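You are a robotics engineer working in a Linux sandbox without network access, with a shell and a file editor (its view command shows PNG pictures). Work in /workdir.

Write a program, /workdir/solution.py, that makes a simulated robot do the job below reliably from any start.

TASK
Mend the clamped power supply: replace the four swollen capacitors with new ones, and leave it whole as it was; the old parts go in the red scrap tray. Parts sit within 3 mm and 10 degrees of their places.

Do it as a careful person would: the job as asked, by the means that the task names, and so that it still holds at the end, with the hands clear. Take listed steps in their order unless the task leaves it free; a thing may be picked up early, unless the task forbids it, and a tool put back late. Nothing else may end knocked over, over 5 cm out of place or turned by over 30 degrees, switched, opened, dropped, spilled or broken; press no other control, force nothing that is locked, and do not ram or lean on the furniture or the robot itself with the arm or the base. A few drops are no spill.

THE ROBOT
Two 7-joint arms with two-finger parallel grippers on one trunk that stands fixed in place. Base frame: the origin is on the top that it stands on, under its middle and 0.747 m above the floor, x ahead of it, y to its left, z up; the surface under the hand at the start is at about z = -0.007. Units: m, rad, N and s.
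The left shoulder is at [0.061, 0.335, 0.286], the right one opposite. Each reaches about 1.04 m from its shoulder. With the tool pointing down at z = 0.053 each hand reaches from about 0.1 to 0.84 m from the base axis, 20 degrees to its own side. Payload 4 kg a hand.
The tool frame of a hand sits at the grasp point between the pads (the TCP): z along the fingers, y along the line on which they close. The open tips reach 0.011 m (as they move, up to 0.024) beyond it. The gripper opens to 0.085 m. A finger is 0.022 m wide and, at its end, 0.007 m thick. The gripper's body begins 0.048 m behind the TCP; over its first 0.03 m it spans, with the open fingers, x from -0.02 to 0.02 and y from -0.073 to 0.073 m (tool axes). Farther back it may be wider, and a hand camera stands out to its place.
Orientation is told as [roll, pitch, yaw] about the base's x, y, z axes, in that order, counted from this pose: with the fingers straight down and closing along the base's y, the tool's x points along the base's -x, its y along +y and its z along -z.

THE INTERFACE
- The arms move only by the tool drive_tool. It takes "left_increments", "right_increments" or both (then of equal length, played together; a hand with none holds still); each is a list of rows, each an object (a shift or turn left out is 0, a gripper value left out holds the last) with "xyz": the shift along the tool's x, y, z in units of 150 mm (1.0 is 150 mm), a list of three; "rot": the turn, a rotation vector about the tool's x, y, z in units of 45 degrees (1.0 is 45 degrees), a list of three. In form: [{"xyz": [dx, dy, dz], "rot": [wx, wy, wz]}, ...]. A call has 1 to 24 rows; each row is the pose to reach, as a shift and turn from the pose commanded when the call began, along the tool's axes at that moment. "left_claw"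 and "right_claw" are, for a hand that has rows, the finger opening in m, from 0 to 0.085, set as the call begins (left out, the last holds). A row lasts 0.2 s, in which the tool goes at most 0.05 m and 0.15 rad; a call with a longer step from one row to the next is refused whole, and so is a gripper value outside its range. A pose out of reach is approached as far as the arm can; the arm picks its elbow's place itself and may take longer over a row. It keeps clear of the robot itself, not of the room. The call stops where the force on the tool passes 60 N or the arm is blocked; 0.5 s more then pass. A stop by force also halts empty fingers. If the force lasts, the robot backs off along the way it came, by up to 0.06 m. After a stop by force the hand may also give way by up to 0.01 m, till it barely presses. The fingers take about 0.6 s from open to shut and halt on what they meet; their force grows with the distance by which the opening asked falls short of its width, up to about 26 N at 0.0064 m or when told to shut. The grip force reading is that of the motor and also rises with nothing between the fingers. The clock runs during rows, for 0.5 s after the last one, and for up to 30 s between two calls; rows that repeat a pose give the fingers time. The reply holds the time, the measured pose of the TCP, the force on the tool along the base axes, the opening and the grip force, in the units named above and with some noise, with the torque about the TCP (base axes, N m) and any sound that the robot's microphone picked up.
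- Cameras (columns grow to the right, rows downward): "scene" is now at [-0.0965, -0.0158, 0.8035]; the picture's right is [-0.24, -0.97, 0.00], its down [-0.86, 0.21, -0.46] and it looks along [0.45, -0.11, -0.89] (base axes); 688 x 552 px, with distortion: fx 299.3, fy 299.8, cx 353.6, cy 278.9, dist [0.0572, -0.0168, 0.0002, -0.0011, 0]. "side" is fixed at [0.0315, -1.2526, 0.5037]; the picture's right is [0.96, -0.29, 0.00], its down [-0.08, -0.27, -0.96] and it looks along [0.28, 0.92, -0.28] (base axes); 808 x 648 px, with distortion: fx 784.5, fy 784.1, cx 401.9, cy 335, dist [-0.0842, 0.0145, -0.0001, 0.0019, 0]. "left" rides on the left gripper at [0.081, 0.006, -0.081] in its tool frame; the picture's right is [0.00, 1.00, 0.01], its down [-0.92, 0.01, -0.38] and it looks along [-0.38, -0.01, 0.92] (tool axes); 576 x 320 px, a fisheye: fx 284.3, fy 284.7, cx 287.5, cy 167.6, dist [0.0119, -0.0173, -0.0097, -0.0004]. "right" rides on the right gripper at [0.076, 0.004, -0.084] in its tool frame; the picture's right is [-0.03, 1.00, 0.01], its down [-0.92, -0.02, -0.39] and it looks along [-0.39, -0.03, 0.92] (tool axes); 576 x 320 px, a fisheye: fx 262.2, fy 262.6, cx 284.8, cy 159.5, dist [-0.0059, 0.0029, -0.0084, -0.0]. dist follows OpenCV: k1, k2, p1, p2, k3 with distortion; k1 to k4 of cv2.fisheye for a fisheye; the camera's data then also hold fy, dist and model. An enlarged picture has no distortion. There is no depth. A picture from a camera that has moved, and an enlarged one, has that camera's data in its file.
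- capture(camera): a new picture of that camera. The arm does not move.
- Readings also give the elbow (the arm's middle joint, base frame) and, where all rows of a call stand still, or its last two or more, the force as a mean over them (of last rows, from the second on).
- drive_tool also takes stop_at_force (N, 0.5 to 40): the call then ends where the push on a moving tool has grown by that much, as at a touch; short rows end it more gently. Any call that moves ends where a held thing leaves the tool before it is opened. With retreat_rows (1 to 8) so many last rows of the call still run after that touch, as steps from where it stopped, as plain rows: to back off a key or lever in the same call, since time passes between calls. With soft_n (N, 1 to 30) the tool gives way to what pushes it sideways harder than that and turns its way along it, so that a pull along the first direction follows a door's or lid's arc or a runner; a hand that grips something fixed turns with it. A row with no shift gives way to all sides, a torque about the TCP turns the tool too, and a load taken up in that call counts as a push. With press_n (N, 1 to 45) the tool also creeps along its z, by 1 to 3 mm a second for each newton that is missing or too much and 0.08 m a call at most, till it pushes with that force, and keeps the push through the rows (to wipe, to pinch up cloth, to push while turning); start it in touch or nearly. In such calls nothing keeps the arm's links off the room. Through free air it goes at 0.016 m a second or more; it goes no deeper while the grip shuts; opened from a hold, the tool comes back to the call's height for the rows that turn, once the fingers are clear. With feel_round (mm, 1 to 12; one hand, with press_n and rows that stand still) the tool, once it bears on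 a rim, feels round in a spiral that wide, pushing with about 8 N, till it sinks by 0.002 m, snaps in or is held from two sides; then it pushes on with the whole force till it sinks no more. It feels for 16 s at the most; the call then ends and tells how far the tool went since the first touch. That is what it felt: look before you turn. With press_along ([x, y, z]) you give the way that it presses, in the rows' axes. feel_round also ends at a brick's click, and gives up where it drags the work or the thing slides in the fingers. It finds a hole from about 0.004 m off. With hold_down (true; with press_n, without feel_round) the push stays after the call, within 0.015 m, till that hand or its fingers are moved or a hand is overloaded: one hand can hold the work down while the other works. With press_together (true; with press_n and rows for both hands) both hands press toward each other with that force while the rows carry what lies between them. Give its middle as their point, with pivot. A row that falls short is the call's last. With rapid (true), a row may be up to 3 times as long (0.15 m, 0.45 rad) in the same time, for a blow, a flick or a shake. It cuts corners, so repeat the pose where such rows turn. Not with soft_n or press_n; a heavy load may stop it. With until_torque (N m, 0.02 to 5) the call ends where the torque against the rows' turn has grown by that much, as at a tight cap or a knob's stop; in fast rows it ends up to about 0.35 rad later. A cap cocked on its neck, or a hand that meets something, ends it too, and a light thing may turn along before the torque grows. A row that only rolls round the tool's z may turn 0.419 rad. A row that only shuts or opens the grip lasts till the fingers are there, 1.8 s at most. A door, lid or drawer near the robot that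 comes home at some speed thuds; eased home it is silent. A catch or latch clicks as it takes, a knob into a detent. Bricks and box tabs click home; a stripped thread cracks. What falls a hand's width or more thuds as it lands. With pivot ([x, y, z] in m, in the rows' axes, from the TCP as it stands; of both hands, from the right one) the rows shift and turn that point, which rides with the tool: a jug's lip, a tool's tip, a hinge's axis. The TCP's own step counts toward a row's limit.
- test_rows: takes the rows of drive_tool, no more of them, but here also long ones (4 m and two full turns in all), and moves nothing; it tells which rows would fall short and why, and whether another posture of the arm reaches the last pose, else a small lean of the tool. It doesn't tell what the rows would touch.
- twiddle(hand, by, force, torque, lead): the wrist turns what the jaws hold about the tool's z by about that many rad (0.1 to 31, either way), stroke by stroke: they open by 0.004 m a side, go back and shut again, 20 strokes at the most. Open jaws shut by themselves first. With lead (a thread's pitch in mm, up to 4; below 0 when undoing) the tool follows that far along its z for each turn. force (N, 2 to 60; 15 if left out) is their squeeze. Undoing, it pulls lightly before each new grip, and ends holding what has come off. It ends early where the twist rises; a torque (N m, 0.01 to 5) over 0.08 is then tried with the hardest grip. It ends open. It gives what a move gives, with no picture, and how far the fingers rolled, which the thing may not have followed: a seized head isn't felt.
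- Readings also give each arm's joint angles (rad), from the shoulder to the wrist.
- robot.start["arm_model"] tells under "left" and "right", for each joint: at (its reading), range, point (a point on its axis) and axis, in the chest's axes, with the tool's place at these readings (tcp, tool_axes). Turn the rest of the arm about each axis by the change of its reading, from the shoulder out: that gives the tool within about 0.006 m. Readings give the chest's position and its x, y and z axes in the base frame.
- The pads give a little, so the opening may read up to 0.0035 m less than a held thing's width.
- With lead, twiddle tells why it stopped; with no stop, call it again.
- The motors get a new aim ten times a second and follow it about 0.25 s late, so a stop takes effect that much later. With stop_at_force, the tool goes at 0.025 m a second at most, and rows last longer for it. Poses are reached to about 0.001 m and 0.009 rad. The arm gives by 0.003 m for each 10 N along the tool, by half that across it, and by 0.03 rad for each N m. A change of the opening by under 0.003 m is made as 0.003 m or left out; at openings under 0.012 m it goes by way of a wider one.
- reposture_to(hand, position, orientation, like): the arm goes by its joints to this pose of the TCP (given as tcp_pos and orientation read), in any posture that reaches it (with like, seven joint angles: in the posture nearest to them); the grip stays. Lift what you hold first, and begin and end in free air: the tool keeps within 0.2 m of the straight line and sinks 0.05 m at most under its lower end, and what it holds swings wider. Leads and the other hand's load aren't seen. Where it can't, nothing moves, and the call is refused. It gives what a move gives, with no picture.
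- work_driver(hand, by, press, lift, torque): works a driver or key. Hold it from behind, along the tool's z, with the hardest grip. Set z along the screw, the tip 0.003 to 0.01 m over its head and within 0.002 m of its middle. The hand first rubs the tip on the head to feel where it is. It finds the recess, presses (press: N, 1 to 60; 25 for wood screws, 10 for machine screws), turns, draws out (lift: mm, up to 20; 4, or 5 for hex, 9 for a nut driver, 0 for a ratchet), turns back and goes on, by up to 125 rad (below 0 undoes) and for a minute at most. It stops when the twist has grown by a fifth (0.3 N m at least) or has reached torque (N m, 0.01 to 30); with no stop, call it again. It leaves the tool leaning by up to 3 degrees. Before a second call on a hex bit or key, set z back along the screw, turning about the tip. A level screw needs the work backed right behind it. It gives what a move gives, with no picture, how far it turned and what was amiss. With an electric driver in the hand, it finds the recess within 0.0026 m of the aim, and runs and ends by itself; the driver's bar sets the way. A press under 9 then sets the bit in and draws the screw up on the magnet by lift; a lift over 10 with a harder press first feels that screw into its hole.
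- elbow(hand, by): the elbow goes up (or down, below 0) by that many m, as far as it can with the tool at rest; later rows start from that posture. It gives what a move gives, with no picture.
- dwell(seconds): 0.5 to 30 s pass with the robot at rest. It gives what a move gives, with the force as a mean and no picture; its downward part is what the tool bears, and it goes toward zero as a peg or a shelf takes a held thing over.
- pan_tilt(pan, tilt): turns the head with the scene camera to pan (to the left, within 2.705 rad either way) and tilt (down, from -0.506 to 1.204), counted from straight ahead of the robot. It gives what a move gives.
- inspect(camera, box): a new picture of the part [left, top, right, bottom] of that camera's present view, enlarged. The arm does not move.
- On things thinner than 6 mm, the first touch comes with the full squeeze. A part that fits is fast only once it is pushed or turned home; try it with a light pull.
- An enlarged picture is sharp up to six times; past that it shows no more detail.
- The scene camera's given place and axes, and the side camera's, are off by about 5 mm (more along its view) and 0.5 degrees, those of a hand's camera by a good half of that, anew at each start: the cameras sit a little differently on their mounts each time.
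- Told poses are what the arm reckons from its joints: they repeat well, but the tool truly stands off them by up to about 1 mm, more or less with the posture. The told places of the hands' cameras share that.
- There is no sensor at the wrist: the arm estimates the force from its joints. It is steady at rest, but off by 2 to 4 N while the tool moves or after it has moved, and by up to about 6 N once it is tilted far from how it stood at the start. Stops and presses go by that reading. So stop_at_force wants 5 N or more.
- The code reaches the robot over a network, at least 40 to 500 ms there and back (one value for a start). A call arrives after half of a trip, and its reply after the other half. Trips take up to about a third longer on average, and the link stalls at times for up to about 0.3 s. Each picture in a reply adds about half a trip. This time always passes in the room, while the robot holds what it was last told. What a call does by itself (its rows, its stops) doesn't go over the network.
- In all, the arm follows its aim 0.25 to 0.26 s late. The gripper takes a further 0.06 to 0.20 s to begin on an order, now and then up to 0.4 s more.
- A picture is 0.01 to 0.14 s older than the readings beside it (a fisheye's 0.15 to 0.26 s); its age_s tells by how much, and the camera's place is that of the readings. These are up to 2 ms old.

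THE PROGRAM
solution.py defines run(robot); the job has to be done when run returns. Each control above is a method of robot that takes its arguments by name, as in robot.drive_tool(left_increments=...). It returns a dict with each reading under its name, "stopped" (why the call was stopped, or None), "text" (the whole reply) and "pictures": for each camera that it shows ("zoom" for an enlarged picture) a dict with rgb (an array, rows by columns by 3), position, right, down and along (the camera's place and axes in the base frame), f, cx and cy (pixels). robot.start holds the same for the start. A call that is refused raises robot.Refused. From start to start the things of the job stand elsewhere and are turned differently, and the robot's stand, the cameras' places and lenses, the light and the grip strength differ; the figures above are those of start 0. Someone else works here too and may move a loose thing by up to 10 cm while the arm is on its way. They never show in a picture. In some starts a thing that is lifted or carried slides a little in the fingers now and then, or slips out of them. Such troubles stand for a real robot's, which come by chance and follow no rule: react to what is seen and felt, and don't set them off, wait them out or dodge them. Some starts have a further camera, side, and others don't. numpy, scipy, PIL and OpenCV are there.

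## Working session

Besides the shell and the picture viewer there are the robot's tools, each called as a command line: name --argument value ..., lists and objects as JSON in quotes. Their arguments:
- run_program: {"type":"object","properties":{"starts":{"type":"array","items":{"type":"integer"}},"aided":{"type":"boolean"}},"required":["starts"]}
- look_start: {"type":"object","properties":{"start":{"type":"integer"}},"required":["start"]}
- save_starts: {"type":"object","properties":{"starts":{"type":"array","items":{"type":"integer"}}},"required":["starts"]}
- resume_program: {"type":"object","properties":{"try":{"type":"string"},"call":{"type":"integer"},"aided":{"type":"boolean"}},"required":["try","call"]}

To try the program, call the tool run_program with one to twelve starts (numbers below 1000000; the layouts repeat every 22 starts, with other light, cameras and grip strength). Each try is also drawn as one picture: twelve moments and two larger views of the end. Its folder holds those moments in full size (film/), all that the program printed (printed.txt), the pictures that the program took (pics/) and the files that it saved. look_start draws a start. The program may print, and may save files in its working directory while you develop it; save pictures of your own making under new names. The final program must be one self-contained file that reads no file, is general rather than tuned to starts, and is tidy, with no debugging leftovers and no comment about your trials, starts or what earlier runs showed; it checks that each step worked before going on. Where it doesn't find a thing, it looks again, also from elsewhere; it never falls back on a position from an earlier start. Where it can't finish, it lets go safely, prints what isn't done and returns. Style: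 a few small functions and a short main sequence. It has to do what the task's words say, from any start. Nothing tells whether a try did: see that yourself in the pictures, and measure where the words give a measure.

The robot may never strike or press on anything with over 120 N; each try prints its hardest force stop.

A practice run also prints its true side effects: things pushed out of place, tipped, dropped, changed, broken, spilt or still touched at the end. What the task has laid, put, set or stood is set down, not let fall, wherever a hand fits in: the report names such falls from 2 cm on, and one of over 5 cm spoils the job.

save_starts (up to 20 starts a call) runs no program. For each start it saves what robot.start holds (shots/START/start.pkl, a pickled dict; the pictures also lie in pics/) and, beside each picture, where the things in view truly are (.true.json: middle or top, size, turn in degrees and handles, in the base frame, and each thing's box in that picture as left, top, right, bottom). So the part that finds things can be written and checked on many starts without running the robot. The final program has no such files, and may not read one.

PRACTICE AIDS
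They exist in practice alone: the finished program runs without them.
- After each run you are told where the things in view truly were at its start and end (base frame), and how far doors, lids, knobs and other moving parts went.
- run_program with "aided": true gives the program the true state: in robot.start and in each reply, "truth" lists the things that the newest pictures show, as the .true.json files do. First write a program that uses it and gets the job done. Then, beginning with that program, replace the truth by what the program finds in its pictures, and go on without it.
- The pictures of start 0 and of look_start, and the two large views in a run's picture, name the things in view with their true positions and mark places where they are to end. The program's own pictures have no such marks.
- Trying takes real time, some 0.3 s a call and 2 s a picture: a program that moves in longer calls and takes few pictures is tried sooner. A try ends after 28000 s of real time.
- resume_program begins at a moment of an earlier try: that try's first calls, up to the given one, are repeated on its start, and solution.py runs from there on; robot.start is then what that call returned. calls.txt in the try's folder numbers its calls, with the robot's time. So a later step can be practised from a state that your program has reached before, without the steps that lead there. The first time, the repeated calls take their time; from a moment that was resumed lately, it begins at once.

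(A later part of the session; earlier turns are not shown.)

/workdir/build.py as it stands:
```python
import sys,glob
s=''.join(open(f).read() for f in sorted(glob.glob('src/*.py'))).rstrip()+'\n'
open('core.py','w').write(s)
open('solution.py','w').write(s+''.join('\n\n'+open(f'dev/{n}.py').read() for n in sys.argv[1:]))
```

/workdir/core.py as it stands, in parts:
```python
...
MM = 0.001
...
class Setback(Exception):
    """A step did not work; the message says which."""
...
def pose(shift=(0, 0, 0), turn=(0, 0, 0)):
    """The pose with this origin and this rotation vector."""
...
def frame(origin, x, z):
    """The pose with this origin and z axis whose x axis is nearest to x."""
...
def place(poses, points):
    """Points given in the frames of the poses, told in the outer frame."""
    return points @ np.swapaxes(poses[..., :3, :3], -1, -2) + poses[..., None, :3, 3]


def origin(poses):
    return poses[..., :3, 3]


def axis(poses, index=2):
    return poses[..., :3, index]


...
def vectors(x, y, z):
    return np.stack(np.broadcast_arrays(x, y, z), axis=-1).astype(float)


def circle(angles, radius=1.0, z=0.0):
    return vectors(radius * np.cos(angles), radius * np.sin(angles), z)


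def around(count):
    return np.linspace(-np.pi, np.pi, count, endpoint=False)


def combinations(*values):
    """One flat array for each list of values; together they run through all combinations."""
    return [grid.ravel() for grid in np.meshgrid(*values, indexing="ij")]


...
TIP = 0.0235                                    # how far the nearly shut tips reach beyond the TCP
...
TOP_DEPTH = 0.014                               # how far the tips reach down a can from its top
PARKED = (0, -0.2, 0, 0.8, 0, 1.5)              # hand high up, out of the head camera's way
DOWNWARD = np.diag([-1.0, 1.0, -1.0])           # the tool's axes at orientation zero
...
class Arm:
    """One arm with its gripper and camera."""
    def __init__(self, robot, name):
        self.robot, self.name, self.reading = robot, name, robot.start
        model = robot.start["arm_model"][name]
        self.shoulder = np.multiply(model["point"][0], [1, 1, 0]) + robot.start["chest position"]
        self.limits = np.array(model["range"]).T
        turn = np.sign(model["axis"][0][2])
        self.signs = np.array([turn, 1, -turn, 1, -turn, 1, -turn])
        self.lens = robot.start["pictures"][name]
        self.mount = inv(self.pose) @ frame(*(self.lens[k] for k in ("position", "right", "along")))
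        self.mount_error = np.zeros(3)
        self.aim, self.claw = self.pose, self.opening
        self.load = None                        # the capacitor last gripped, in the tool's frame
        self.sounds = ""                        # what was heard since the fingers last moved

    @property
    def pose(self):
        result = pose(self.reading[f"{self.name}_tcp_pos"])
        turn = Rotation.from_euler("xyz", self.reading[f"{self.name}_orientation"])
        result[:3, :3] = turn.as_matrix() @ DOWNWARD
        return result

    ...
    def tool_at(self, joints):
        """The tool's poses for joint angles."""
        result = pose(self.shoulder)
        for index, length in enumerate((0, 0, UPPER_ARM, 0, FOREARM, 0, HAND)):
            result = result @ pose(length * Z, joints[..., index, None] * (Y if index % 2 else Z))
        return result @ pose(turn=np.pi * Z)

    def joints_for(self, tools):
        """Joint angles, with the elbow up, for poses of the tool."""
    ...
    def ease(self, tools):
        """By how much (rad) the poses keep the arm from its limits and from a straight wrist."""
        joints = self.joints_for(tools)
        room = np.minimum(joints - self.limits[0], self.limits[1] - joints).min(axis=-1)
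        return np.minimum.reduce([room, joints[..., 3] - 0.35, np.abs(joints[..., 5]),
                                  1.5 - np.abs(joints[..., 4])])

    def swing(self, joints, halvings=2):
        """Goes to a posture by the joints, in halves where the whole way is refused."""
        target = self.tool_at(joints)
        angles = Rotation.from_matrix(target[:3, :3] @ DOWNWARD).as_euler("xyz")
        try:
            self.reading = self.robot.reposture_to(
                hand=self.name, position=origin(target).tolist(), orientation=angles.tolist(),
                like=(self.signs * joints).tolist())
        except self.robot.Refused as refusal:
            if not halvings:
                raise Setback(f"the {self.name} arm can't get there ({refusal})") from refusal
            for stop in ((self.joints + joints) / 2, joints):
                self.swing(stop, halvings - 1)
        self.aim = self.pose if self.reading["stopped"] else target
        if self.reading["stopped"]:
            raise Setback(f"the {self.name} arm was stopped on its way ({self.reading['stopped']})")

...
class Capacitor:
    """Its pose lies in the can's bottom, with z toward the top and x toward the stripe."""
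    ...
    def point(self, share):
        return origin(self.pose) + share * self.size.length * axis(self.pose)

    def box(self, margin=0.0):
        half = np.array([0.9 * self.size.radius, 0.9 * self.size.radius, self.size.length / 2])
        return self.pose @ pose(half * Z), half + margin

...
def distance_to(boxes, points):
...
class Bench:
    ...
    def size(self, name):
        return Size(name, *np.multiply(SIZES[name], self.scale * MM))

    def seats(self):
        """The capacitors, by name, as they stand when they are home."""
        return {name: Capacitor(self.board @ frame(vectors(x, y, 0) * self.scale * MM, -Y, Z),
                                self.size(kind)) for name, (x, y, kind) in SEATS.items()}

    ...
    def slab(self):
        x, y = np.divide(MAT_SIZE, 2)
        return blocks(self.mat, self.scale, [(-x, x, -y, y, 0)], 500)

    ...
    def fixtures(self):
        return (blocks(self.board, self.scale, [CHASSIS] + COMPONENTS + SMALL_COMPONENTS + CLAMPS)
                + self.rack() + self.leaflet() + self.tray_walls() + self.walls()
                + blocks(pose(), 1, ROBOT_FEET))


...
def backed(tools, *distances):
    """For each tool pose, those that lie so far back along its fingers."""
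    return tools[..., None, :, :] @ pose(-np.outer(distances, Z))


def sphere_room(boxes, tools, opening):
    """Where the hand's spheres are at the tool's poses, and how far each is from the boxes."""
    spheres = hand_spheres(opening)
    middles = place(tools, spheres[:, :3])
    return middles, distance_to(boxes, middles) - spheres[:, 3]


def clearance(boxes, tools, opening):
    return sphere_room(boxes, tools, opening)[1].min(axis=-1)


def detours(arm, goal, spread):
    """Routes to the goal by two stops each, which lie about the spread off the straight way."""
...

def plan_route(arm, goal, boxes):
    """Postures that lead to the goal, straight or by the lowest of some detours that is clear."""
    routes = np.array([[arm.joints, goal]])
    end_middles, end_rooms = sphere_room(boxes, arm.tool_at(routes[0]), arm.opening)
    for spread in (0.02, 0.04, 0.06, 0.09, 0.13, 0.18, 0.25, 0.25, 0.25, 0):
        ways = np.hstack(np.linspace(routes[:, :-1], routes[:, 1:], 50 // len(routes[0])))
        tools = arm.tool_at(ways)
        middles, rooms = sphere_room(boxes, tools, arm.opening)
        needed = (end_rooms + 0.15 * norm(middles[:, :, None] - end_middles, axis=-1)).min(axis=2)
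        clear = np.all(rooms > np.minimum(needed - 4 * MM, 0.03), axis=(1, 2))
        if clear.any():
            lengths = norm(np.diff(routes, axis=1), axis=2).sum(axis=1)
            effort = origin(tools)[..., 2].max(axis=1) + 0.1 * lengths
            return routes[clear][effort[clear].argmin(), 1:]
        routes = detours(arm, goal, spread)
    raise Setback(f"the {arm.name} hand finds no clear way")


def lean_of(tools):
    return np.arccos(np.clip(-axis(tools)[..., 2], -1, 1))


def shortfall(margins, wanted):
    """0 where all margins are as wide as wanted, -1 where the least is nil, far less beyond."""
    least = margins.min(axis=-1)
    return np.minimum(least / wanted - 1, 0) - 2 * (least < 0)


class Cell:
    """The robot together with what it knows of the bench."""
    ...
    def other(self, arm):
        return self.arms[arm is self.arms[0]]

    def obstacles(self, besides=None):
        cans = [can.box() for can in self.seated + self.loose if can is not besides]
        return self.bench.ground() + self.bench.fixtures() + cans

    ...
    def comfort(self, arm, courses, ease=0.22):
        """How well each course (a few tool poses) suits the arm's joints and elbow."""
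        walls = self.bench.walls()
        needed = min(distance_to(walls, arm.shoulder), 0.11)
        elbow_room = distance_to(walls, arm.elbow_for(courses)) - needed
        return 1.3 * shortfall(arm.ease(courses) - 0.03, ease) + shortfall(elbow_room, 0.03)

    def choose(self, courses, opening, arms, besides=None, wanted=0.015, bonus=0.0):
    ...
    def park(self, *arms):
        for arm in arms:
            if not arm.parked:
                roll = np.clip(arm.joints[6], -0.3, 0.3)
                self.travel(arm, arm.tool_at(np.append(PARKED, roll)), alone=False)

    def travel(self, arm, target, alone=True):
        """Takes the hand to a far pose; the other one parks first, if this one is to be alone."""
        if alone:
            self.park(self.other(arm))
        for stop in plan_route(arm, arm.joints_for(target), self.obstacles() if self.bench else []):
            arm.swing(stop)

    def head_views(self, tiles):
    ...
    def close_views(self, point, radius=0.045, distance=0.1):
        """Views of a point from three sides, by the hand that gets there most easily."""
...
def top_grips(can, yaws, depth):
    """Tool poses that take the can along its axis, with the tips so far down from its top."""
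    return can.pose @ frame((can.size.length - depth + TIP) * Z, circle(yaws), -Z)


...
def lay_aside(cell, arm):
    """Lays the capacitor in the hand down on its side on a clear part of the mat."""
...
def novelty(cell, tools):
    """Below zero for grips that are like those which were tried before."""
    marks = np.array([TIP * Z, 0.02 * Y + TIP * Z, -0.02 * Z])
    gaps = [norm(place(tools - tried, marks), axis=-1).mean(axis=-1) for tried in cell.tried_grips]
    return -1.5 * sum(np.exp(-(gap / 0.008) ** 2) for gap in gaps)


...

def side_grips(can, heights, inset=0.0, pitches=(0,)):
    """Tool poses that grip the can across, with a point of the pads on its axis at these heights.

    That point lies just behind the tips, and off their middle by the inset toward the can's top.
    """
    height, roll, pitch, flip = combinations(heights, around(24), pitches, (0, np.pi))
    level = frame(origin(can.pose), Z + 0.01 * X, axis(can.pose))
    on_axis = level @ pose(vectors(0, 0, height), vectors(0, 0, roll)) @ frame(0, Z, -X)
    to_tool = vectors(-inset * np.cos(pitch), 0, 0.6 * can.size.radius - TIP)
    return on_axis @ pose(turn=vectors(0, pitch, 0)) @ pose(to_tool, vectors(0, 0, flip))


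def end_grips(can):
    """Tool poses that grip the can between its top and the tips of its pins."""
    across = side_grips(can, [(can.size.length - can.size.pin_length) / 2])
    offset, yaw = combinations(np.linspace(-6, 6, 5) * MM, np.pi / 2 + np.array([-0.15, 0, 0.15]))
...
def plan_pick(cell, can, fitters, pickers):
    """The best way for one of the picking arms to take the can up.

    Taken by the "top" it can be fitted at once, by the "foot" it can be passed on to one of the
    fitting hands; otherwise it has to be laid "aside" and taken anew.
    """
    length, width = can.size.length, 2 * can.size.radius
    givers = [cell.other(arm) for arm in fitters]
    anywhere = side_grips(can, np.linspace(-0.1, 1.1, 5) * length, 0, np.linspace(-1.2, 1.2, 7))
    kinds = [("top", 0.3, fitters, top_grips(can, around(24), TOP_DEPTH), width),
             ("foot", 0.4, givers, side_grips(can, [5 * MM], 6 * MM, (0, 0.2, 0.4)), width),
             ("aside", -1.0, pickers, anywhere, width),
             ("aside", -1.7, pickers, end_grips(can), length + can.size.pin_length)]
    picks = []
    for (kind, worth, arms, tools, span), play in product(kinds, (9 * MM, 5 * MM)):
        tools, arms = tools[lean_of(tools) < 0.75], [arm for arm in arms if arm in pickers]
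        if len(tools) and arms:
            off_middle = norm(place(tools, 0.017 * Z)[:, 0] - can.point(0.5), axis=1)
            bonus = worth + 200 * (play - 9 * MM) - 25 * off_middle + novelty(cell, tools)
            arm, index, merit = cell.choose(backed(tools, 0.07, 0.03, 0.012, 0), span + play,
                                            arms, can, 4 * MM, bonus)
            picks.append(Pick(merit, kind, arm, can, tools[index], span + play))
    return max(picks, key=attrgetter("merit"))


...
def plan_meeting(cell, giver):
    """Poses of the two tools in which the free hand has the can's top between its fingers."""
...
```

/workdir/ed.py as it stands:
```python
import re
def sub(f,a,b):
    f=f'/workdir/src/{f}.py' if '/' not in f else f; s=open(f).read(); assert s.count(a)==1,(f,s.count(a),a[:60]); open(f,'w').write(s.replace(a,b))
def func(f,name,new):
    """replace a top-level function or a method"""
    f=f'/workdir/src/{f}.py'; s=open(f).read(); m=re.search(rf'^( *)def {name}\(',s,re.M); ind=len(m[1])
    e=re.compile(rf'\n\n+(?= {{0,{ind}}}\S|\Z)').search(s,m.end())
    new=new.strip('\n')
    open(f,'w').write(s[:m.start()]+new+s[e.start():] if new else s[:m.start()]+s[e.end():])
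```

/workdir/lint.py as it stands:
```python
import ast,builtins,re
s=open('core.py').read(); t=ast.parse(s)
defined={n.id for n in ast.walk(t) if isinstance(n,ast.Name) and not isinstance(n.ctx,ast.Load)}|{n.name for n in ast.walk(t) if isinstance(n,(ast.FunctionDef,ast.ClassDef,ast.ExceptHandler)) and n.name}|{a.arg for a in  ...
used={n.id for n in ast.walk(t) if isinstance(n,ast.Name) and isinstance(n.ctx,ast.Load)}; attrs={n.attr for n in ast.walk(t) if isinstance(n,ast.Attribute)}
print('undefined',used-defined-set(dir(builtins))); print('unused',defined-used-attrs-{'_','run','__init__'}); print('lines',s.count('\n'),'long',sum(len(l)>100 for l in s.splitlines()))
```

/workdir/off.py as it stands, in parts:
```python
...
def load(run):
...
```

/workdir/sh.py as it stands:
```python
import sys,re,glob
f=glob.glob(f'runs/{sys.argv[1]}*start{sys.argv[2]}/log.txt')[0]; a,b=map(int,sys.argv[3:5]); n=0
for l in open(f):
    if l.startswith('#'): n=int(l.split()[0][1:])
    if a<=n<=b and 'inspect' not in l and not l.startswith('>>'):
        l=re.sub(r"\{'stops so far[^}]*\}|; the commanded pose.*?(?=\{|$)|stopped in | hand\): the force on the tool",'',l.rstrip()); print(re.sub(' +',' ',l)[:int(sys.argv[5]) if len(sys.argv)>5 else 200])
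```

```bash
cd /workdir && python sh.py 025 65 356 385 170 | grep -v inspect; cat t8.py 2>/dev/null | head -40; ls
```

```text
<< spot_new_parts ([ 17.4 -120.8 3.9], [324. 55.4 41.9], [397.5 53. 41.9], [447.5 51. 41.9])
#357 739 repos l [ 78.3 -94.8 84.1] [ -25 -14 -117] F [-2.4 -0.4 -1.5] w 85.1 q3 -0.01
#358 740 drive l [ 78.2 -94.6 83.8] [ -25 -14 -117] F [-2.5 -0.8 -2. ] w 85.1 q3 -0.01 {'left_claw': 0.085}
#360 743 drive l [ -19. -146.5 137.7] [ -25 -14 -117] F [-2.4 1.4 -2.9] w 85.1 q3 -0.02 {'left_claw': 0.085}
#362 746 drive l [ 87.7 -216.2 78.5] [ -25 -14 -117] F [-1.8 -0.1 -1.6] w 85.1 q3 0.01 {'left_claw': 0.085}
<< find_capacitor <small [ 1.6 -129.4 2. ] z[79 62 0] x[-14 17 98]>
#364 756 repos l [ 227.1 -122.6 119.9] [ -15 -10 -118] F [-3.6 -0.8 -2.7] w 85.1 q3 -0.01
#365 758 repos l [294.8 -4.4 142.5] [ -4 -5 -122] F [-2. -1.3 -0.8] w 85.1 q3 0.01
#366 759 repos l [339.4 81.9 142. ] [ 0 0 -120] F [-1.6 0.2 -1.2] w 85.1 q3 0.01
#367 761 drive l [339.3 81.6 141.9] [ 0 0 -120] F [-1.6 0.3 -1.4] w 85.1 q3 0.01 {'left_claw': 0.085}
#369 763 drive l [228.5 30.2 141.7] [ 0 0 -120] F [-0.7 -1.2 -2.2] w 85.1 q3 -0.03 {'left_claw': 0.085}
#371 766 drive l [349.7 -39.7 141.5] [ 0 0 -120] F [ 0.1 0.3 -1. ] w 85.1 q3 0.0 {'left_claw': 0.085}
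<< find_capacitor None
#373 776 repos l [397.7 83.3 142. ] [ 0 0 -90] F [-2.8 -2. -3.1] w 85.1 q3 0.02
#374 778 drive l [397.6 83. 141.6] [ 0 0 -90] F [-2.8 -2. -3.2] w 85.1 q3 0.02 {'left_claw': 0.085}
#376 780 drive l [326.9 -17.2 141.3] [ 0 0 -90] F [-3.3 1. -2. ] w 85.1 q3 0.02 {'left_claw': 0.085}
#378 783 drive l [468. -16.5 141.7] [ 0 0 -90] F [-2.9 -0.7 -1.8] w 85.1 q3 0.02 {'left_claw': 0.085}
<< find_capacitor None
#380 794 repos l [447.3 81.6 142.1] [ 0 0 -90] F [-1.8 0. -2.1] w 85.1 q3 0.03
#381 796 drive l [447.2 81.3 141.9] [ 0 0 -90] F [-1.9 -0.1 -2.2] w 85.1 q3 0.03 {'left_claw': 0.085}
#383 798 drive l [377.2 -18.6 141.3] [ 0 0 -90] F [-1.4 0.3 -2.2] w 85.1 q3 0.03 {'left_claw': 0.085}
#385 801 drive l [517.1 -18.7 141.6] [ 0 0 -90] F [-2.3 -0.9 -2.3] w 85.1 q3 0.03 {'left_claw': 0.085}
import sys
from off import *; import core
from core import *
n=0
for d in sorted(glob.glob('runs/019_*')+glob.glob('runs/02[12]_*')):
    run=d[5:]; S=load(run)
    for i,s in enumerate(tag(S,'find_capacitor')):
        views,point,sizes,old=s['args']; can=s['out']
        T=G(s['now'] or [],'new cap')
        if n==0: print(T[0])
        n+=1
        t=min(T,key=lambda t:norm(np.array(t['centre'])-point)) if T else None
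        if t is None or norm(np.array(t['centre'])-point)>.035: print(run,i,'no truth near',can and can.size.name); continue
        if can is None: print(run,i,'MISSED',(np.array(t['centre'])-point)*1e3); continue
        e=(np.array(t['centre'])-can.point(.5))*1e3
        a=e@axis(can.pose)
        if abs(a+3)>1.3 or norm(e-a*axis(can.pose))>1.8: print(run,i,can.size.name,e,round(a,1),axis(can.pose),(np.array(t['centre'])-point)*1e3)
print(n)
ba.py
build.py
core.py
data
dev
ed.py
geo1.py
lib0.py
lint.py
mont.py
off.py
pics
rep.py
runs
sh.py
shots
solution.py
src
src_v1
src_v3
start0
stats.py
t1.py
t10.py
t11.py
t12.py
t13.py
t14.py
t15.py
t16.py
t2.py
t3.py
t4.py
t5.py
t6.py
t7.py
t8.py
t9.py
tt.py
v
```

```bash
cd /workdir && cat > t17.py <<'E'
"""collect per layout: bench + first-seen cans"""
import pickle,glob
from off import *
from core import *
D={}
for d in sorted(glob.glob('runs/02[1-5]_start*')):
    n=int(d.split('start')[1])
    try: S=pickle.load(open(d+'/store.pkl','rb'))
    except Exception: continue
    b=[s for s in S if s['tag']=='bench']
    if not b: continue
    T=[np.array(t['centre']) for t in S[0]['truth'] if t['name'].startswith('new') and 'centre' in t]
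    cans=[]
    for s in S:
        if s['tag']=='spot_new_parts': pts=s['out']; break
    else: continue
    for s in S:
        if s['tag']=='find_capacitor' and s['out'] and not s['out']['old']:
            c=s['out']; m=place(c['pose'],c['size']['length']/2*Z)[0]
            if any(norm((m-p)[:2])<.02 for p in pts) and not any(norm(m-k[1])<.01 for k in cans): cans.append((c,m))
    if len(cans)>=len(D.get(n%22,(0,0,[]))[2]): D[n%22]=(d,b[-1]['bench'],[c for c,m in cans][:4])
pickle.dump(D,open('data/layouts.pkl','wb'))
for k in sorted(D): print(k,D[k][0],len(D[k][2]),end='; ')
E
python t17.py
cat > fake.py <<'E'
import sys,pickle,types,time
import numpy as np
import core
from core import *
ST=pickle.load(open('shots/57/start.pkl','rb'))
def setq(arm,q):
    T=arm.tool_at(q); r=dict(arm.reading)
    r[arm.name+'_tcp_pos']=origin(T); r[arm.name+'_orientation']=Rotation.from_matrix(T[:3,:3]@DOWNWARD).as_euler('xyz'); r[arm.name+'_joint angles']=arm.signs*q
    arm.reading=r; arm.aim=T
def setw(arm,w): arm.reading=dict(arm.reading,**{arm.name+'_grip_width':w})
Arm.swing=lambda s,q,halvings=2:setq(s,q)
def move(s,t,claw=None,**k):
    setq(s,s.joints_for(t))
    if claw is not None: setw(s,claw)
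    return True
Arm.move=move; Arm.look=lambda s,p,r:None
def un(v):
    if isinstance(v,dict):
        d={k:un(x) for k,x in v.items()}
        return getattr(core,d.pop('cls'))(**d) if 'cls' in d else d
    return [un(x) for x in v] if isinstance(v,list) else v
LAY=pickle.load(open('data/layouts.pkl','rb'))
def mk(L):
    cell=Cell(types.SimpleNamespace(start=ST,Refused=KeyError)); b=un(LAY[L][1]); b.tray=tuple(b.tray); cell.bench=b; cell.seats=b.seats()
    for a in cell.arms: setq(a,np.append(PARKED,0.)); setw(a,.06)
    return cell,un(LAY[L][2])
def moved(cell,cans,i,rng):
    b=cell.bench
    for _ in range(50):
        c=cans[i]; p=c.point(.5)+circle(rng.uniform(0,7),rng.uniform(.04,.1)); p[2]=origin(b.mat)[2]-.1
        d=distance_to(b.slab(),p)
        if abs(d)<.022 or p[0]<-0.02: continue
        p[2]=origin(b.mat)[2]+c.size.radius-(d>0)*.012*b.scale
        if distance_to(b.fixtures()+[k.box() for k in cans if k is not c]+[(b.tray[0],np.append(b.tray[1],1))],p)<.03: continue
        q=place(inv(b.mat),p)[0]/b.scale*1e3
        if -190<q[0]<290 and q[1]>50: continue
        a=circle(rng.uniform(0,7))
        return Capacitor(frame(p-a*c.size.length/2,Z,a),c.size)
def trial(cell,can,seat):
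    stage='look'; pick=None
    try:
        cell.close_views(can.point(.5)); stage='park'; cell.park(*cell.arms); stage='plan'
        pick=plan_pick(cell,can,cell.arms,cell.arms); arm=pick.arm; stage='go'
        cell.travel(arm,backed(pick.target,.07)[0]); cell.loose.remove(can)
        room=clearance(cell.obstacles(),backed(pick.target,.07,.03,.012,0),pick.opening).min(); ease=arm.ease(backed(pick.target,.09,0)).min()
        if room<-.0005 or ease<0: return f'BAD room {room*1e3:.1f} ease {ease:.2f}',pick
        arm.load=can.moved(inv(pick.target)); arm.move(backed(pick.target,.09)[0],claw=2*can.size.radius); stage='carry'
        core.set_down=lambda *a:None
        if pick.kind=='aside': lay_aside(cell,arm)
        elif pick.kind=='foot':
            g,t=plan_meeting(cell,arm); cell.travel(arm,g); cell.travel(cell.other(arm),backed(t,.06)[0],alone=False)
        return '',pick
    except Setback as e: return f'{stage}: {e}',pick
if __name__=='__main__':
    np.set_printoptions(precision=0,suppress=True)
    part,N=int(sys.argv[1]),int(sys.argv[2]); n=bad=0; t0=time.time(); kinds={}
    for L in sorted(LAY)[part::2]:
        for i in range(len(LAY[L][2])):
            for j in range(N):
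                cell,cans=mk(L)
                if j: cans[i]=moved(cell,cans,i,np.random.default_rng([L,i,j]))
                if cans[i] is None: continue
                cell.loose=list(cans); r,p=trial(cell,cans[i],None); n+=1
                if p: kinds[p.kind]=kinds.get(p.kind,0)+1
                if r: bad+=1; print(L,i,j,cans[i].size.name,cans[i].point(.5)*1e3,r,p and f'{p.merit:.1f} {p.kind} {p.arm.name}',flush=True)
    print(bad,'of',n,kinds,time.time()-t0)
E
export OMP_NUM_THREADS=1 OPENBLAS_NUM_THREADS=1; (timeout 550 python fake.py 0 4 > v/f0.txt &  timeout 550 python fake.py 1 4 > v/f1.txt; wait); cat v/f0.txt v/f1.txt
```

```text
0 runs/021_start22 4; 1 runs/025_start45 4; 2 runs/025_start46 4; 3 runs/025_start47 4; 4 runs/024_start48 4; 5 runs/022_start27 4; 6 runs/025_start50 4; 7 runs/024_start51 4; 8 runs/021_start30 4; 10 runs/021_start32 4; 11 runs/024_start55 4; 12 runs/025_start56 4; 13 runs/025_start57 4; 14 runs/024_start58 4; 15 runs/025_start59 4; 16 runs/025_start60 4; 17 runs/024_start61 4; 18 runs/025_start62 4; 19 runs/025_start63 4; 20 runs/025_start42 4; 21 runs/025_start65 4; 15 1 1 large [ 159. -354.    7.] BAD room 1.0 ease -0.01 -7.5 aside right
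21 3 2 small [   9. -182.    3.] go: the left hand finds no clear way -0.5 foot left
21 3 3 small [ 16. -99.   3.] park: the left hand finds no clear way None
3 of 168 {'foot': 115, 'aside': 51, 'top': 1} 245.82055401802063
1 3 0 small [ 176. -156.   15.] go: the left hand finds no clear way -2.1 aside left
1 3 1 small [ 127. -241.    8.] park: the left hand finds no clear way None
1 3 3 small [ 162. -233.    8.] BAD room -1.7 ease 0.40 -7.2 foot left
10 1 0 small [ 255. -273.   18.] BAD room -4.7 ease 0.87 -8.8 foot left
12 2 0 small [ 174. -354.   14.] BAD room 2.1 ease -0.02 -7.2 aside right
12 3 0 small [ 232. -385.    2.] BAD room 2.4 ease -0.20 -6.3 foot right
16 3 1 small [  71. -190.    2.] go: the left hand finds no clear way -0.5 foot left
18 0 2 large [ 186. -258.   21.] go: the left hand finds no clear way -2.0 aside left
18 1 2 large [57. 76. 10.] go: the right hand finds no clear way -8.7 aside right
9 of 152 {'foot': 85, 'aside': 66} 189.60907626152039
```

```bash
cd /workdir && python - <<'E'
from ed import *
func('e_cell','plan_route','''
def plan_route(arm, goal, boxes):
    """Postures that lead to the goal, straight or by the lowest of some detours that is clear."""
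    routes = np.array([[arm.joints, goal]])
    end_middles, end_rooms = sphere_room(boxes, arm.tool_at(routes[0]), arm.opening)
    for berth, spread in product((0.03, 0.01), (0.02, 0.04, 0.06, 0.09, 0.13, 0.18, 0.25, 0.25, 0)):
        ways = np.hstack(np.linspace(routes[:, :-1], routes[:, 1:], 50 // len(routes[0])))
        tools = arm.tool_at(ways)
        middles, rooms = sphere_room(boxes, tools, arm.opening)
        from_ends = norm(middles[:, :, None] - end_middles, axis=-1)
        needed = np.minimum((end_rooms + 5 * berth * from_ends).min(axis=2) - 4 * MM, berth)
        clear = np.all(rooms > needed, axis=(1, 2))
        if clear.any():
            lengths = norm(np.diff(routes, axis=1), axis=2).sum(axis=1)
            effort = origin(tools)[..., 2].max(axis=1) + 0.1 * lengths
            return routes[clear][effort[clear].argmin(), 1:]
        routes = detours(arm, goal, spread)
    raise Setback(f"the {arm.name} hand finds no clear way")
''')
func('f_work','side_grips','''
def side_grips(can, heights, inset=0.0, pitches=(0,)):
    """Tool poses that grip the can across, with a point of the pads on its axis at these heights.

    That point lies behind the tips, as far as the ground under the can allows, and off their
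    middle by the inset toward the can's top.
    """
    height, roll, pitch, flip = combinations(heights, around(36), pitches, (0, np.pi))
    level = frame(origin(can.pose), Z + 0.01 * X, axis(can.pose))
    on_axis = level @ pose(vectors(0, 0, height), vectors(0, 0, roll)) @ frame(0, Z, -X)
    on_axis = on_axis @ pose(turn=vectors(0, pitch, 0))
    dip = np.abs(on_axis[:, 2, :2]) @ (0.011, can.size.radius + 0.012)
    depth = np.clip(can.size.radius - dip - 2 * MM, 3.5 * MM, 0.6 * can.size.radius)
    return on_axis @ pose(vectors(-inset * np.cos(pitch), 0, depth - TIP), vectors(0, 0, flip))
''')
sub('f_work','''    anywhere = side_grips(can, np.linspace(-0.1, 1.1, 5) * length, 0, np.linspace(-1.2, 1.2, 7))
''','''    pitches = (-1.2, -0.8, -0.4, -0.15, 0, 0.15, 0.4, 0.8, 1.2)
    anywhere = side_grips(can, np.linspace(-0.1, 1.1, 5) * length, 0, pitches)
''')
E
python build.py log mech; export OMP_NUM_THREADS=1 OPENBLAS_NUM_THREADS=1; (timeout 570 python fake.py 0 4 > v/f0.txt &  timeout 570 python fake.py 1 4 > v/f1.txt; wait); cat v/f0.txt v/f1.txt
```

```text
21 3 3 small [ 16. -99.   3.] park: the left hand finds no clear way None
1 of 168 {'foot': 127, 'aside': 39, 'top': 1} 316.3812816143036
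10 1 0 small [ 255. -273.   18.] BAD room -3.5 ease 0.46 -8.5 foot left
1 of 152 {'foot': 98, 'aside': 54} 253.35891103744507
```

```bash
cd /workdir && python - <<'E'
from ed import *
sub('f_work','- 2 * MM, 3.5 * MM, 0.6','- 2 * MM, 4 * MM, 0.6')
E
python build.py log mech; cat > t18.py <<'E'
from fake import *
np.set_printoptions(precision=0,suppress=True)
for L in sorted(LAY)[int(sys.argv[1])::2]:
    cell,cans=mk(L); cell.loose=list(cans); out=[]
    for name,seat in cell.seats.items():
        uprights = backed(top_grips(seat, around(12), TOP_DEPTH), 0, 0.06)
        fitters = [arm for arm in cell.arms if np.median(cell.comfort(arm, uprights)) > -0.8]
        p=max((plan_pick(cell,c,fitters,cell.arms) for c in cell.loose if c.size.name==seat.size.name),key=attrgetter('merit'))
        cell.loose.remove(p.can)
        room=clearance(cell.obstacles(),backed(p.target,.07,.03,.012,0),p.opening).min()
        out.append(f'{p.merit:.1f}{p.kind[0]}{p.arm.name[0]} r{room*1e3:.1f} l{np.degrees(lean_of(p.target)):.0f}')
    print(L,' | '.join(out),flush=True)
E
export OMP_NUM_THREADS=1 OPENBLAS_NUM_THREADS=1; (python t18.py 0 > v/f0.txt & python t18.py 1 > v/f1.txt; wait); cat v/f0.txt v/f1.txt | sort -n
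```

```text
0 -0.3fl r4.2 l0 | -1.4al r4.1 l0 | -0.8fr r2.9 l1 | -2.3ar r2.2 l4
1 -0.3fr r3.8 l1 | -0.5fl r3.5 l2 | -1.7al r4.4 l14 | -1.7ar r5.0 l8
2 -0.2fl r4.9 l1 | -2.2ar r4.0 l10 | -1.3fr r1.9 l3 | -1.9ar r3.6 l6
3 -2.0al r4.4 l1 | -2.1ar r3.8 l2 | -0.3fl r3.8 l2 | -1.5fr r1.5 l3
4 -0.2fl r4.1 l1 | -0.2fl r4.3 l1 | -1.6al r3.7 l1 | -2.6ar r3.3 l11
5 -1.5ar r4.7 l3 | -1.6ar r4.2 l1 | -1.6fr r1.6 l10 | -2.6ar r3.3 l11
6 -0.2fr r4.6 l2 | -2.0al r4.8 l1 | -1.6ar r4.1 l3 | -2.4ar r3.4 l1
7 -0.3fr r8.0 l10 | -1.9fr r1.0 l11 | -1.2fr r2.0 l1 | -1.6fr r1.3 l2
8 -1.7al r3.5 l1 | -1.7fr r0.9 l1 | -1.2fr r1.9 l1 | -3.1al r2.6 l10
10 -0.3fl r5.4 l0 | -1.4al r4.0 l1 | -0.4fl r4.5 l10 | -3.3al r2.2 l11
11 -0.3fr r4.0 l1 | -1.1fr r2.1 l1 | -0.8fr r2.9 l3 | -1.7ar r4.1 l4
12 -0.7fr r3.1 l1 | -2.3al r4.5 l11 | -2.2fl r0.4 l10 | -2.8al r2.3 l6
13 -1.8fr r1.3 l20 | -2.0ar r3.9 l28 | 0.0tl r15.8 l1 | -1.9al r3.3 l2
14 -0.3fl r5.2 l0 | -0.6fr r4.3 l30 | -0.4fr r3.8 l5 | -0.6fr r3.1 l1
15 -0.2fl r4.5 l1 | -0.3fl r4.2 l3 | -0.8fr r2.7 l1 | -1.9fr r1.3 l28
16 -0.4fl r3.6 l1 | -1.6al r5.4 l22 | -0.4fl r6.2 l10 | -1.7al r4.3 l22
17 -0.2fr r4.9 l2 | -1.4ar r4.4 l2 | -0.9fr r2.6 l2 | -3.4al r2.2 l20
18 -1.3fl r2.3 l11 | -2.4al r4.1 l10 | -0.4fr r3.6 l4 | -2.7al r2.7 l2
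19 -0.3fl r3.9 l0 | -1.7al r4.5 l20 | -1.3fr r1.8 l1 | -3.0ar r1.1 l2
20 -0.3fr r4.7 l1 | -1.7ar r4.7 l15 | -1.7ar r3.8 l1 | -3.1al r1.8 l1
21 -1.2fr r2.1 l5 | -1.7al r3.6 l2 | -1.4fl r1.5 l1 | -2.7fl r0.7 l1
```

```bash
cd /workdir && python - <<'E'
from ed import *
sub('f_work','''            bonus = worth + 200 * (play - 9 * MM) - 25 * off_middle + novelty(cell, tools)
''','''            firmness = -25 * off_middle - 2 * lean_of(tools)
            bonus = worth + 200 * (play - 9 * MM) + firmness + novelty(cell, tools)
''')
sub('b_arm','''        self.sounds = ""                        # what was heard since the fingers last moved
''','''        self.sounds = ""                        # what was heard since the fingers last moved
        self.dead_ends = []                     # the postures to which it did not get
''')
sub('b_arm','''    def swing(self''','''    def doubt(self, tools):
        """How much each pose is like those to which the arm did not get."""
        gaps = [norm(self.joints_for(tools) - posture, axis=-1) for posture in self.dead_ends]
        return sum(np.exp(-(gap / 0.6) ** 2) for gap in gaps)

    def swing(self''')
sub('e_cell','''        return 1.3 * shortfall(arm.ease(courses) - 0.03, ease) + shortfall(elbow_room, 0.03)
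''','''        return (1.3 * shortfall(arm.ease(courses) - 0.03, ease) + shortfall(elbow_room, 0.03)
                - 2 * arm.doubt(courses[..., 0, :, :]))
''')
sub('e_cell','''        for stop in plan_route(arm, arm.joints_for(target), self.obstacles() if self.bench else []):
            arm.swing(stop)
''','''        goal = arm.joints_for(target)
        try:
            for stop in plan_route(arm, goal, self.obstacles() if self.bench else []):
                arm.swing(stop)
        except Setback:
            arm.dead_ends.append(goal)
            raise
''')
E
python build.py log mech; python lint.py; export OMP_NUM_THREADS=1 OPENBLAS_NUM_THREADS=1; (python t18.py 0 > v/f0.txt & python t18.py 1 > v/f1.txt; wait); cat v/f0.txt v/f1.txt | sort -n | grep -E "l[1-9][0-9]|r0\."; cat dev/mech.py; cat src/d_parts.py
```

```text
undefined set()
unused set()
lines 1497 long 0
1 -0.3fr r3.8 l1 | -0.6fl r3.5 l2 | -2.0ar r5.0 l8 | -2.2al r4.4 l14
4 -0.2fl r4.1 l1 | -0.3fl r4.3 l1 | -1.6al r3.7 l1 | -3.0ar r3.3 l11
7 -0.5fr r3.4 l1 | -2.2fr r1.0 l11 | -1.3fr r2.0 l1 | -1.6fr r1.3 l2
8 -1.7al r3.5 l1 | -1.8fr r0.9 l1 | -1.3fr r1.9 l1 | -3.4al r2.6 l10
10 -0.3fl r5.4 l0 | -1.5al r4.0 l1 | -0.8fl r4.5 l10 | -3.4al r1.7 l3
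12 -0.7fr r3.1 l1 | -2.6al r4.5 l11 | -2.5fl r0.4 l10 | -3.0al r2.3 l6
13 -2.0ar r5.9 l0 | -2.6al r4.2 l11 | 0.0tl r15.8 l1 | -1.9al r3.3 l2
14 -0.3fl r5.2 l0 | -1.5fr r3.3 l20 | -0.6fr r3.8 l5 | -0.7fr r3.1 l1
15 -0.3fl r4.5 l1 | -0.4fl r4.2 l3 | -0.9fr r2.7 l1 | -2.7ar r2.7 l10
16 -0.5fl r3.6 l1 | -2.4al r5.4 l22 | -0.8fl r6.2 l10 | -2.5al r4.6 l20
18 -1.6fl r2.3 l11 | -2.7al r3.6 l2 | -0.6fr r3.6 l4 | -2.8al r2.7 l2
19 -0.3fl r3.9 l0 | -2.2ar r5.6 l11 | -1.3fr r1.8 l1 | -3.1ar r1.1 l2
21 -1.4fr r2.1 l5 | -1.7al r3.6 l2 | -1.5fl r1.5 l1 | -2.7fl r0.7 l1
_run=run
_si=Setback.__init__
Setback.__init__=lambda s,*a:(_si(s,*a),log('SETBACK',*a))[0]
_survey=survey
def survey(c):
    _survey(c); keep('bench',bench=c.bench,head=c.head_error); log('BENCH',brief(list(vars(c.bench).values())))
def run(robot):
    robot=Spy(robot); SPY.append(robot); keep('truth',truth=robot.start.get('truth'))
    try: _run(robot); log('END')
    except Exception: log(traceback.format_exc())
# ---------------------------------------------------------------- measuring a capacitor

# edge width, weight of the edges, spread in place and in turn, number of fits kept
CAN_STAGES = [(2.5 * MM, 0.3, 5 * MM, 0.4, 3),
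              (1.0 * MM, 1, 1.5 * MM, 0.15, 2),
              (0.4 * MM, 2, 0.5 * MM, 0.04, 1)]


def silhouette(middles, size, eye, margin, bevels=(0.5 * MM, 0.5 * MM)):
    """Points on the outline of cans (poses of their middles), grown by the margin.

    They come twelve each for the far end, the near end and the two sides.
    """
    sight = place(inv(middles), eye)[:, 0]
    facing = np.arctan2(sight[:, 1], sight[:, 0])[:, None]
    arc, side = np.linspace(-1.4, 1.4, 12), np.linspace(-0.85, 0.85, 12)
    limb = np.full(12, np.arccos(size.radius / max(norm(sight[0, :2]), 2 * size.radius)))
    angles = facing + np.concatenate([arc, arc + np.pi, limb, -limb])
    heights = np.sign(sight[:, 2:]) * np.concatenate([0 * arc - 1, 0 * arc + 1, side, side])
    grown = margin - np.repeat([*bevels, 0, 0], 12)
    return place(middles, circle(angles, size.radius + grown, heights * (size.length / 2 + grown)))


def sleeve_mask(view, point, old):
    """A view whose layers all tell where a sleeve is: deep blue on a new can, brown on an old one.

    Gaps that lettering, stripe and gloss leave in it are closed.
    """
    near = view.sample(floor_grid(point, 0.02, MM), 0.5 * MM).reshape(-1, 3)
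    layers = cv2.GaussianBlur(view.layers, (0, 0), 1)
    if old:
        darkest = np.percentile(near[:, LIGHT] + 9 * (near @ BROWN < 0.25), 10)
        mask = np.minimum(layers @ BROWN - 0.12, darkest + 0.5 - layers[..., LIGHT])
    else:
        mask = layers[..., BLUE] - np.percentile(near[:, BLUE], 99) + 0.42
    gap = 7 * MM * view.focal / norm(point - view.eye)
    return view.showing(closed(np.clip(mask / 0.14, 0, 1), gap))


def fit_can(views, masks, starts, size, stages=CAN_STAGES):
    """The best pose for the middle of a can of this size, from several starts, and its score."""
    def middles(trials):
        return start @ pose(trials[:, :3], vectors(trials[:, 3], trials[:, 4], 0))

    def contrast(trials):
        total, poses = 0, middles(trials)
        margins = (-2.5 * MM - width / 2, -width, width, width + 0.7 * MM)
        for view, mask in zip(views, masks):
            core, inside, outside, beyond = (silhouette(poses, size, view.eye, margin)
                                             for margin in margins)
            sleeve = 0.5 * mask.sample(core, width * 0.7) - mask.sample(beyond, width * 0.7)
            total += sleeve[..., 0] + weight * edge_contrast(view, inside, outside, width * 0.7)
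        return total.mean(axis=1) / len(views)

    for width, weight, shift, turn, kept in stages:
        fits = []
        for start in starts:
            best, score = search(contrast, [shift] * 3 + [turn] * 2, count=160)
            fits.append((middles(best[None])[0], score))
        fits.sort(key=itemgetter(1), reverse=True)
        starts = [middle for middle, _ in fits[:kept]]
    return fits[0]


def pin_evidence(views, can):
    """How clearly two thin lines stand out from the bottom of the can, at their best roll."""
    size = can.size
    side, depth = combinations((0, np.pi), np.linspace(0.15, 0.85, 6) * size.pin_length)
    pins = place(can.pose, circle(around(48)[:24, None] + side, size.pin_pitch / 2, -depth))
    total, offsets = 0, np.arange(-6, 7).reshape(-1, 1, 1, 1) * 0.3 * MM
    for view in views:
        sight = unit(view.eye - origin(can.pose))
        across = unit(np.cross(sight, axis(can.pose)))
        scans = view.sample(pins + offsets * across, 0.2 * MM)
        left, middle, right = scans[:-8], scans[4:-4], scans[8:]
        line = np.sqrt(np.maximum(((middle - left) * (middle - right)).sum(axis=-1), 0))
        total += np.tanh(3 * line.max(axis=0)).mean(axis=1)
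    return total.max() / len(views)


def top_evidence(masks, can):
    """Above zero where the can's top is seen to be bare metal, below where it is blue."""
    radii = np.tile([0.3, 0.6], 8) * can.size.radius
    disc = place(can.pose, circle(around(16), radii, can.size.length))
    return sum(max(axis(can.pose) @ unit(mask.eye - can.point(1)) - 0.3, 0)
               * (1 - 2 * mask.sample(disc, 0.2 * MM).mean()) for mask in masks)


def find_capacitor(views, point, sizes, old):
    """The capacitor, new or old, that lies or stands near the point, or None."""
    masks = [sleeve_mask(view, point, old) for view in views]
    offsets = vectors(*combinations(*[np.linspace(-0.02, 0.02, 17)] * 3))
    filled = np.mean([mask.sample(point + offsets, 8 * MM)[:, 0] for mask in masks], axis=0)
    point = point + offsets[np.argmax(filled - 150 * norm(offsets, axis=1) ** 2)]
    starts = [frame(point, (1, 2, 3), way) for way in (X, Y, Z, X + Y, X - Y)]
    fits = [(*fit_can(views, masks, starts, size), size) for size in sizes]
    fits += [(*fit_can(views, masks, [fit[0] for fit in fits] * 2, size), size) for size in sizes]
    middle, score, size = max(fits, key=itemgetter(1))
    ends = [Capacitor(middle @ pose(turn=turn * X) @ pose(-size.length / 2 * Z), size, old)
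            for turn in (0, np.pi)]
    can = max(ends, key=lambda end: pin_evidence(views, end) + top_evidence(masks, end))
    sleeve = [view.sample(silhouette(middle[None], size, view.eye, -4 * MM), MM) for view in views]
    blue = np.percentile(np.array(sleeve)[..., BLUE], 80) > 0.35
    return can if score > 1.2 and blue != old else None


def drift(view, can):
    """How far, along the ground, the can lies from where it was measured; None if it is gone."""
    mask = sleeve_mask(view, can.point(0.5), can.old)
    stages = [(width, weight, shift, 0.01, 1) for width, weight, shift, *_ in CAN_STAGES[1:]]
    middle, score = fit_can([view], [mask], [can.box()[0]], can.size, stages)
    sight, offset = origin(middle) - view.eye, origin(middle) - can.point(0.5)
    offset -= sight * offset[2] / sight[2]
    return offset if score > 1.1 and norm(offset) < 4.5 * MM else None


def align_with_cross(views, can):
    """The can turned so that its x lies along the nearest arm of the cross on its top."""
    turned, arm = can.pose @ pose(turn=around(720)[:, None] * Z), np.linspace(0.2, 0.75, 10)
    line, *beside = (place(turned, vectors(arm * can.size.disc, side * 0.8 * MM, can.size.length))
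                     for side in (0, 1, -1))
    darker = sum(edge_contrast(view, side, line, 0.3 * MM, X).mean(axis=1)
                 for view in views for side in beside)
    return replace(can, pose=turned[270 + np.roll(darker, 90).reshape(4, -1).sum(axis=0).argmax()])


def fit_top(views, can, shift, tilt):
    """Refines the pose of a new capacitor whose top is in sight; also gives the fit's score.

    Shift and tilt tell how unsure the pose is.
    """
    size, bevels = can.size, (0.3 * MM, 0.7 * MM)
    weights = np.repeat([0.5, 0.15, 0.175, 0.175], 12) / 12

    def middles(trials):
        tops = pose(trials[:, :3] + size.length * Z, vectors(trials[:, 3], trials[:, 4], 0))
        return can.pose @ tops @ pose(-size.length / 2 * Z)

    def contrast(trials):
        total, poses, margins = 0, middles(trials), (-width, width)
        rims = [place(poses, circle(around(40), size.disc + margin, size.length / 2))
                for margin in margins]
        for view in views:
            outlines = [silhouette(poses, size, view.eye, margin, bevels) for margin in margins]
            total += edge_contrast(view, *rims, width * 0.7, (0.5, -1, 0)).mean(axis=1)
            total += edge_contrast(view, *outlines, width * 0.7, (-0.5, 2, 0)) @ weights
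        return total / len(views) - 0.01 * norm(trials[:, 3:] / tilt, axis=1) ** 2

    best = None
    for width, share in ((1.3 * MM, 1), (0.6 * MM, 0.4), (0.22 * MM * len(views), 0.2)):
        best, score = search(contrast, share * np.repeat([shift, tilt], [3, 2]), best, count=320)
    fitted = replace(can, pose=middles(best[None])[0] @ pose(-size.length / 2 * Z))
    return align_with_cross(views, fitted), score


def find_stripe(views, can):
    """The can turned to that arm of its cross which points at the stripe, and how clear that is."""
    size, turned = can.size, can.pose @ pose(turn=around(4)[:, None] * Z)
    rim = size.disc + np.linspace(0.2, 0.7, 4) * (size.radius - size.disc)
    band, sleeve = (np.array([place(turned, circle(side * angle, rim, size.length - 0.3 * MM))
                              for side in (1, -1)]) for angle in (0.16, 0.46))
    edges = np.array([edge_contrast(view, band, sleeve, 0.2 * MM, (0.4, -1, 0)) for view in views])
    paler = edges.mean(axis=3).min(axis=1).mean(axis=0)
    second, first = np.argsort(paler)[-2:]
    return replace(can, pose=turned[first]), paler[first] - paler[second]


def fit_seat(views, seat):
    """The pose of an empty seat, from its white ring and the white mark in it, and the contrast."""
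    radius, line = seat.size.ring, 0.4 * MM
    angles, spoke = around(60), np.linspace(0.15, 0.85, 10) * seat.size.ring
    unmarked, sides = angles[np.abs(angles) > MARK + 0.15], np.repeat([1, -1], len(spoke))
    edges = np.vstack([circle(angles, radius), circle(unmarked, radius - 2 * line),
                       circle(sides * MARK, np.tile(spoke, 2))])
    outward = np.vstack([circle(angles), -circle(unmarked), circle(sides * (MARK + np.pi / 2))])
    depths = np.repeat([line, np.inf], [len(edges) - len(sides), len(sides)])[:, None]

    def contrast(trials):
        poses = seat.pose @ pose(trials[:, :3], trials[:, 3:] * Z)
        inside = edges - np.minimum(width, depths) * outward
        white, bare = place(poses, inside), place(poses, inside + 2 * width * outward)
        return np.mean([edge_contrast(view, white, bare, width * 0.7, (0.7, 0.7, -0.7))
                        for view in views], axis=(0, 2))

    best = None
    for width in (1.5 * MM, 0.6 * MM, 0.25 * MM):
        best, score = search(contrast, np.multiply((1.2, 1.2, 1, 10), width), best)
    return seat.pose @ pose(best[:3], best[3] * Z), score
```

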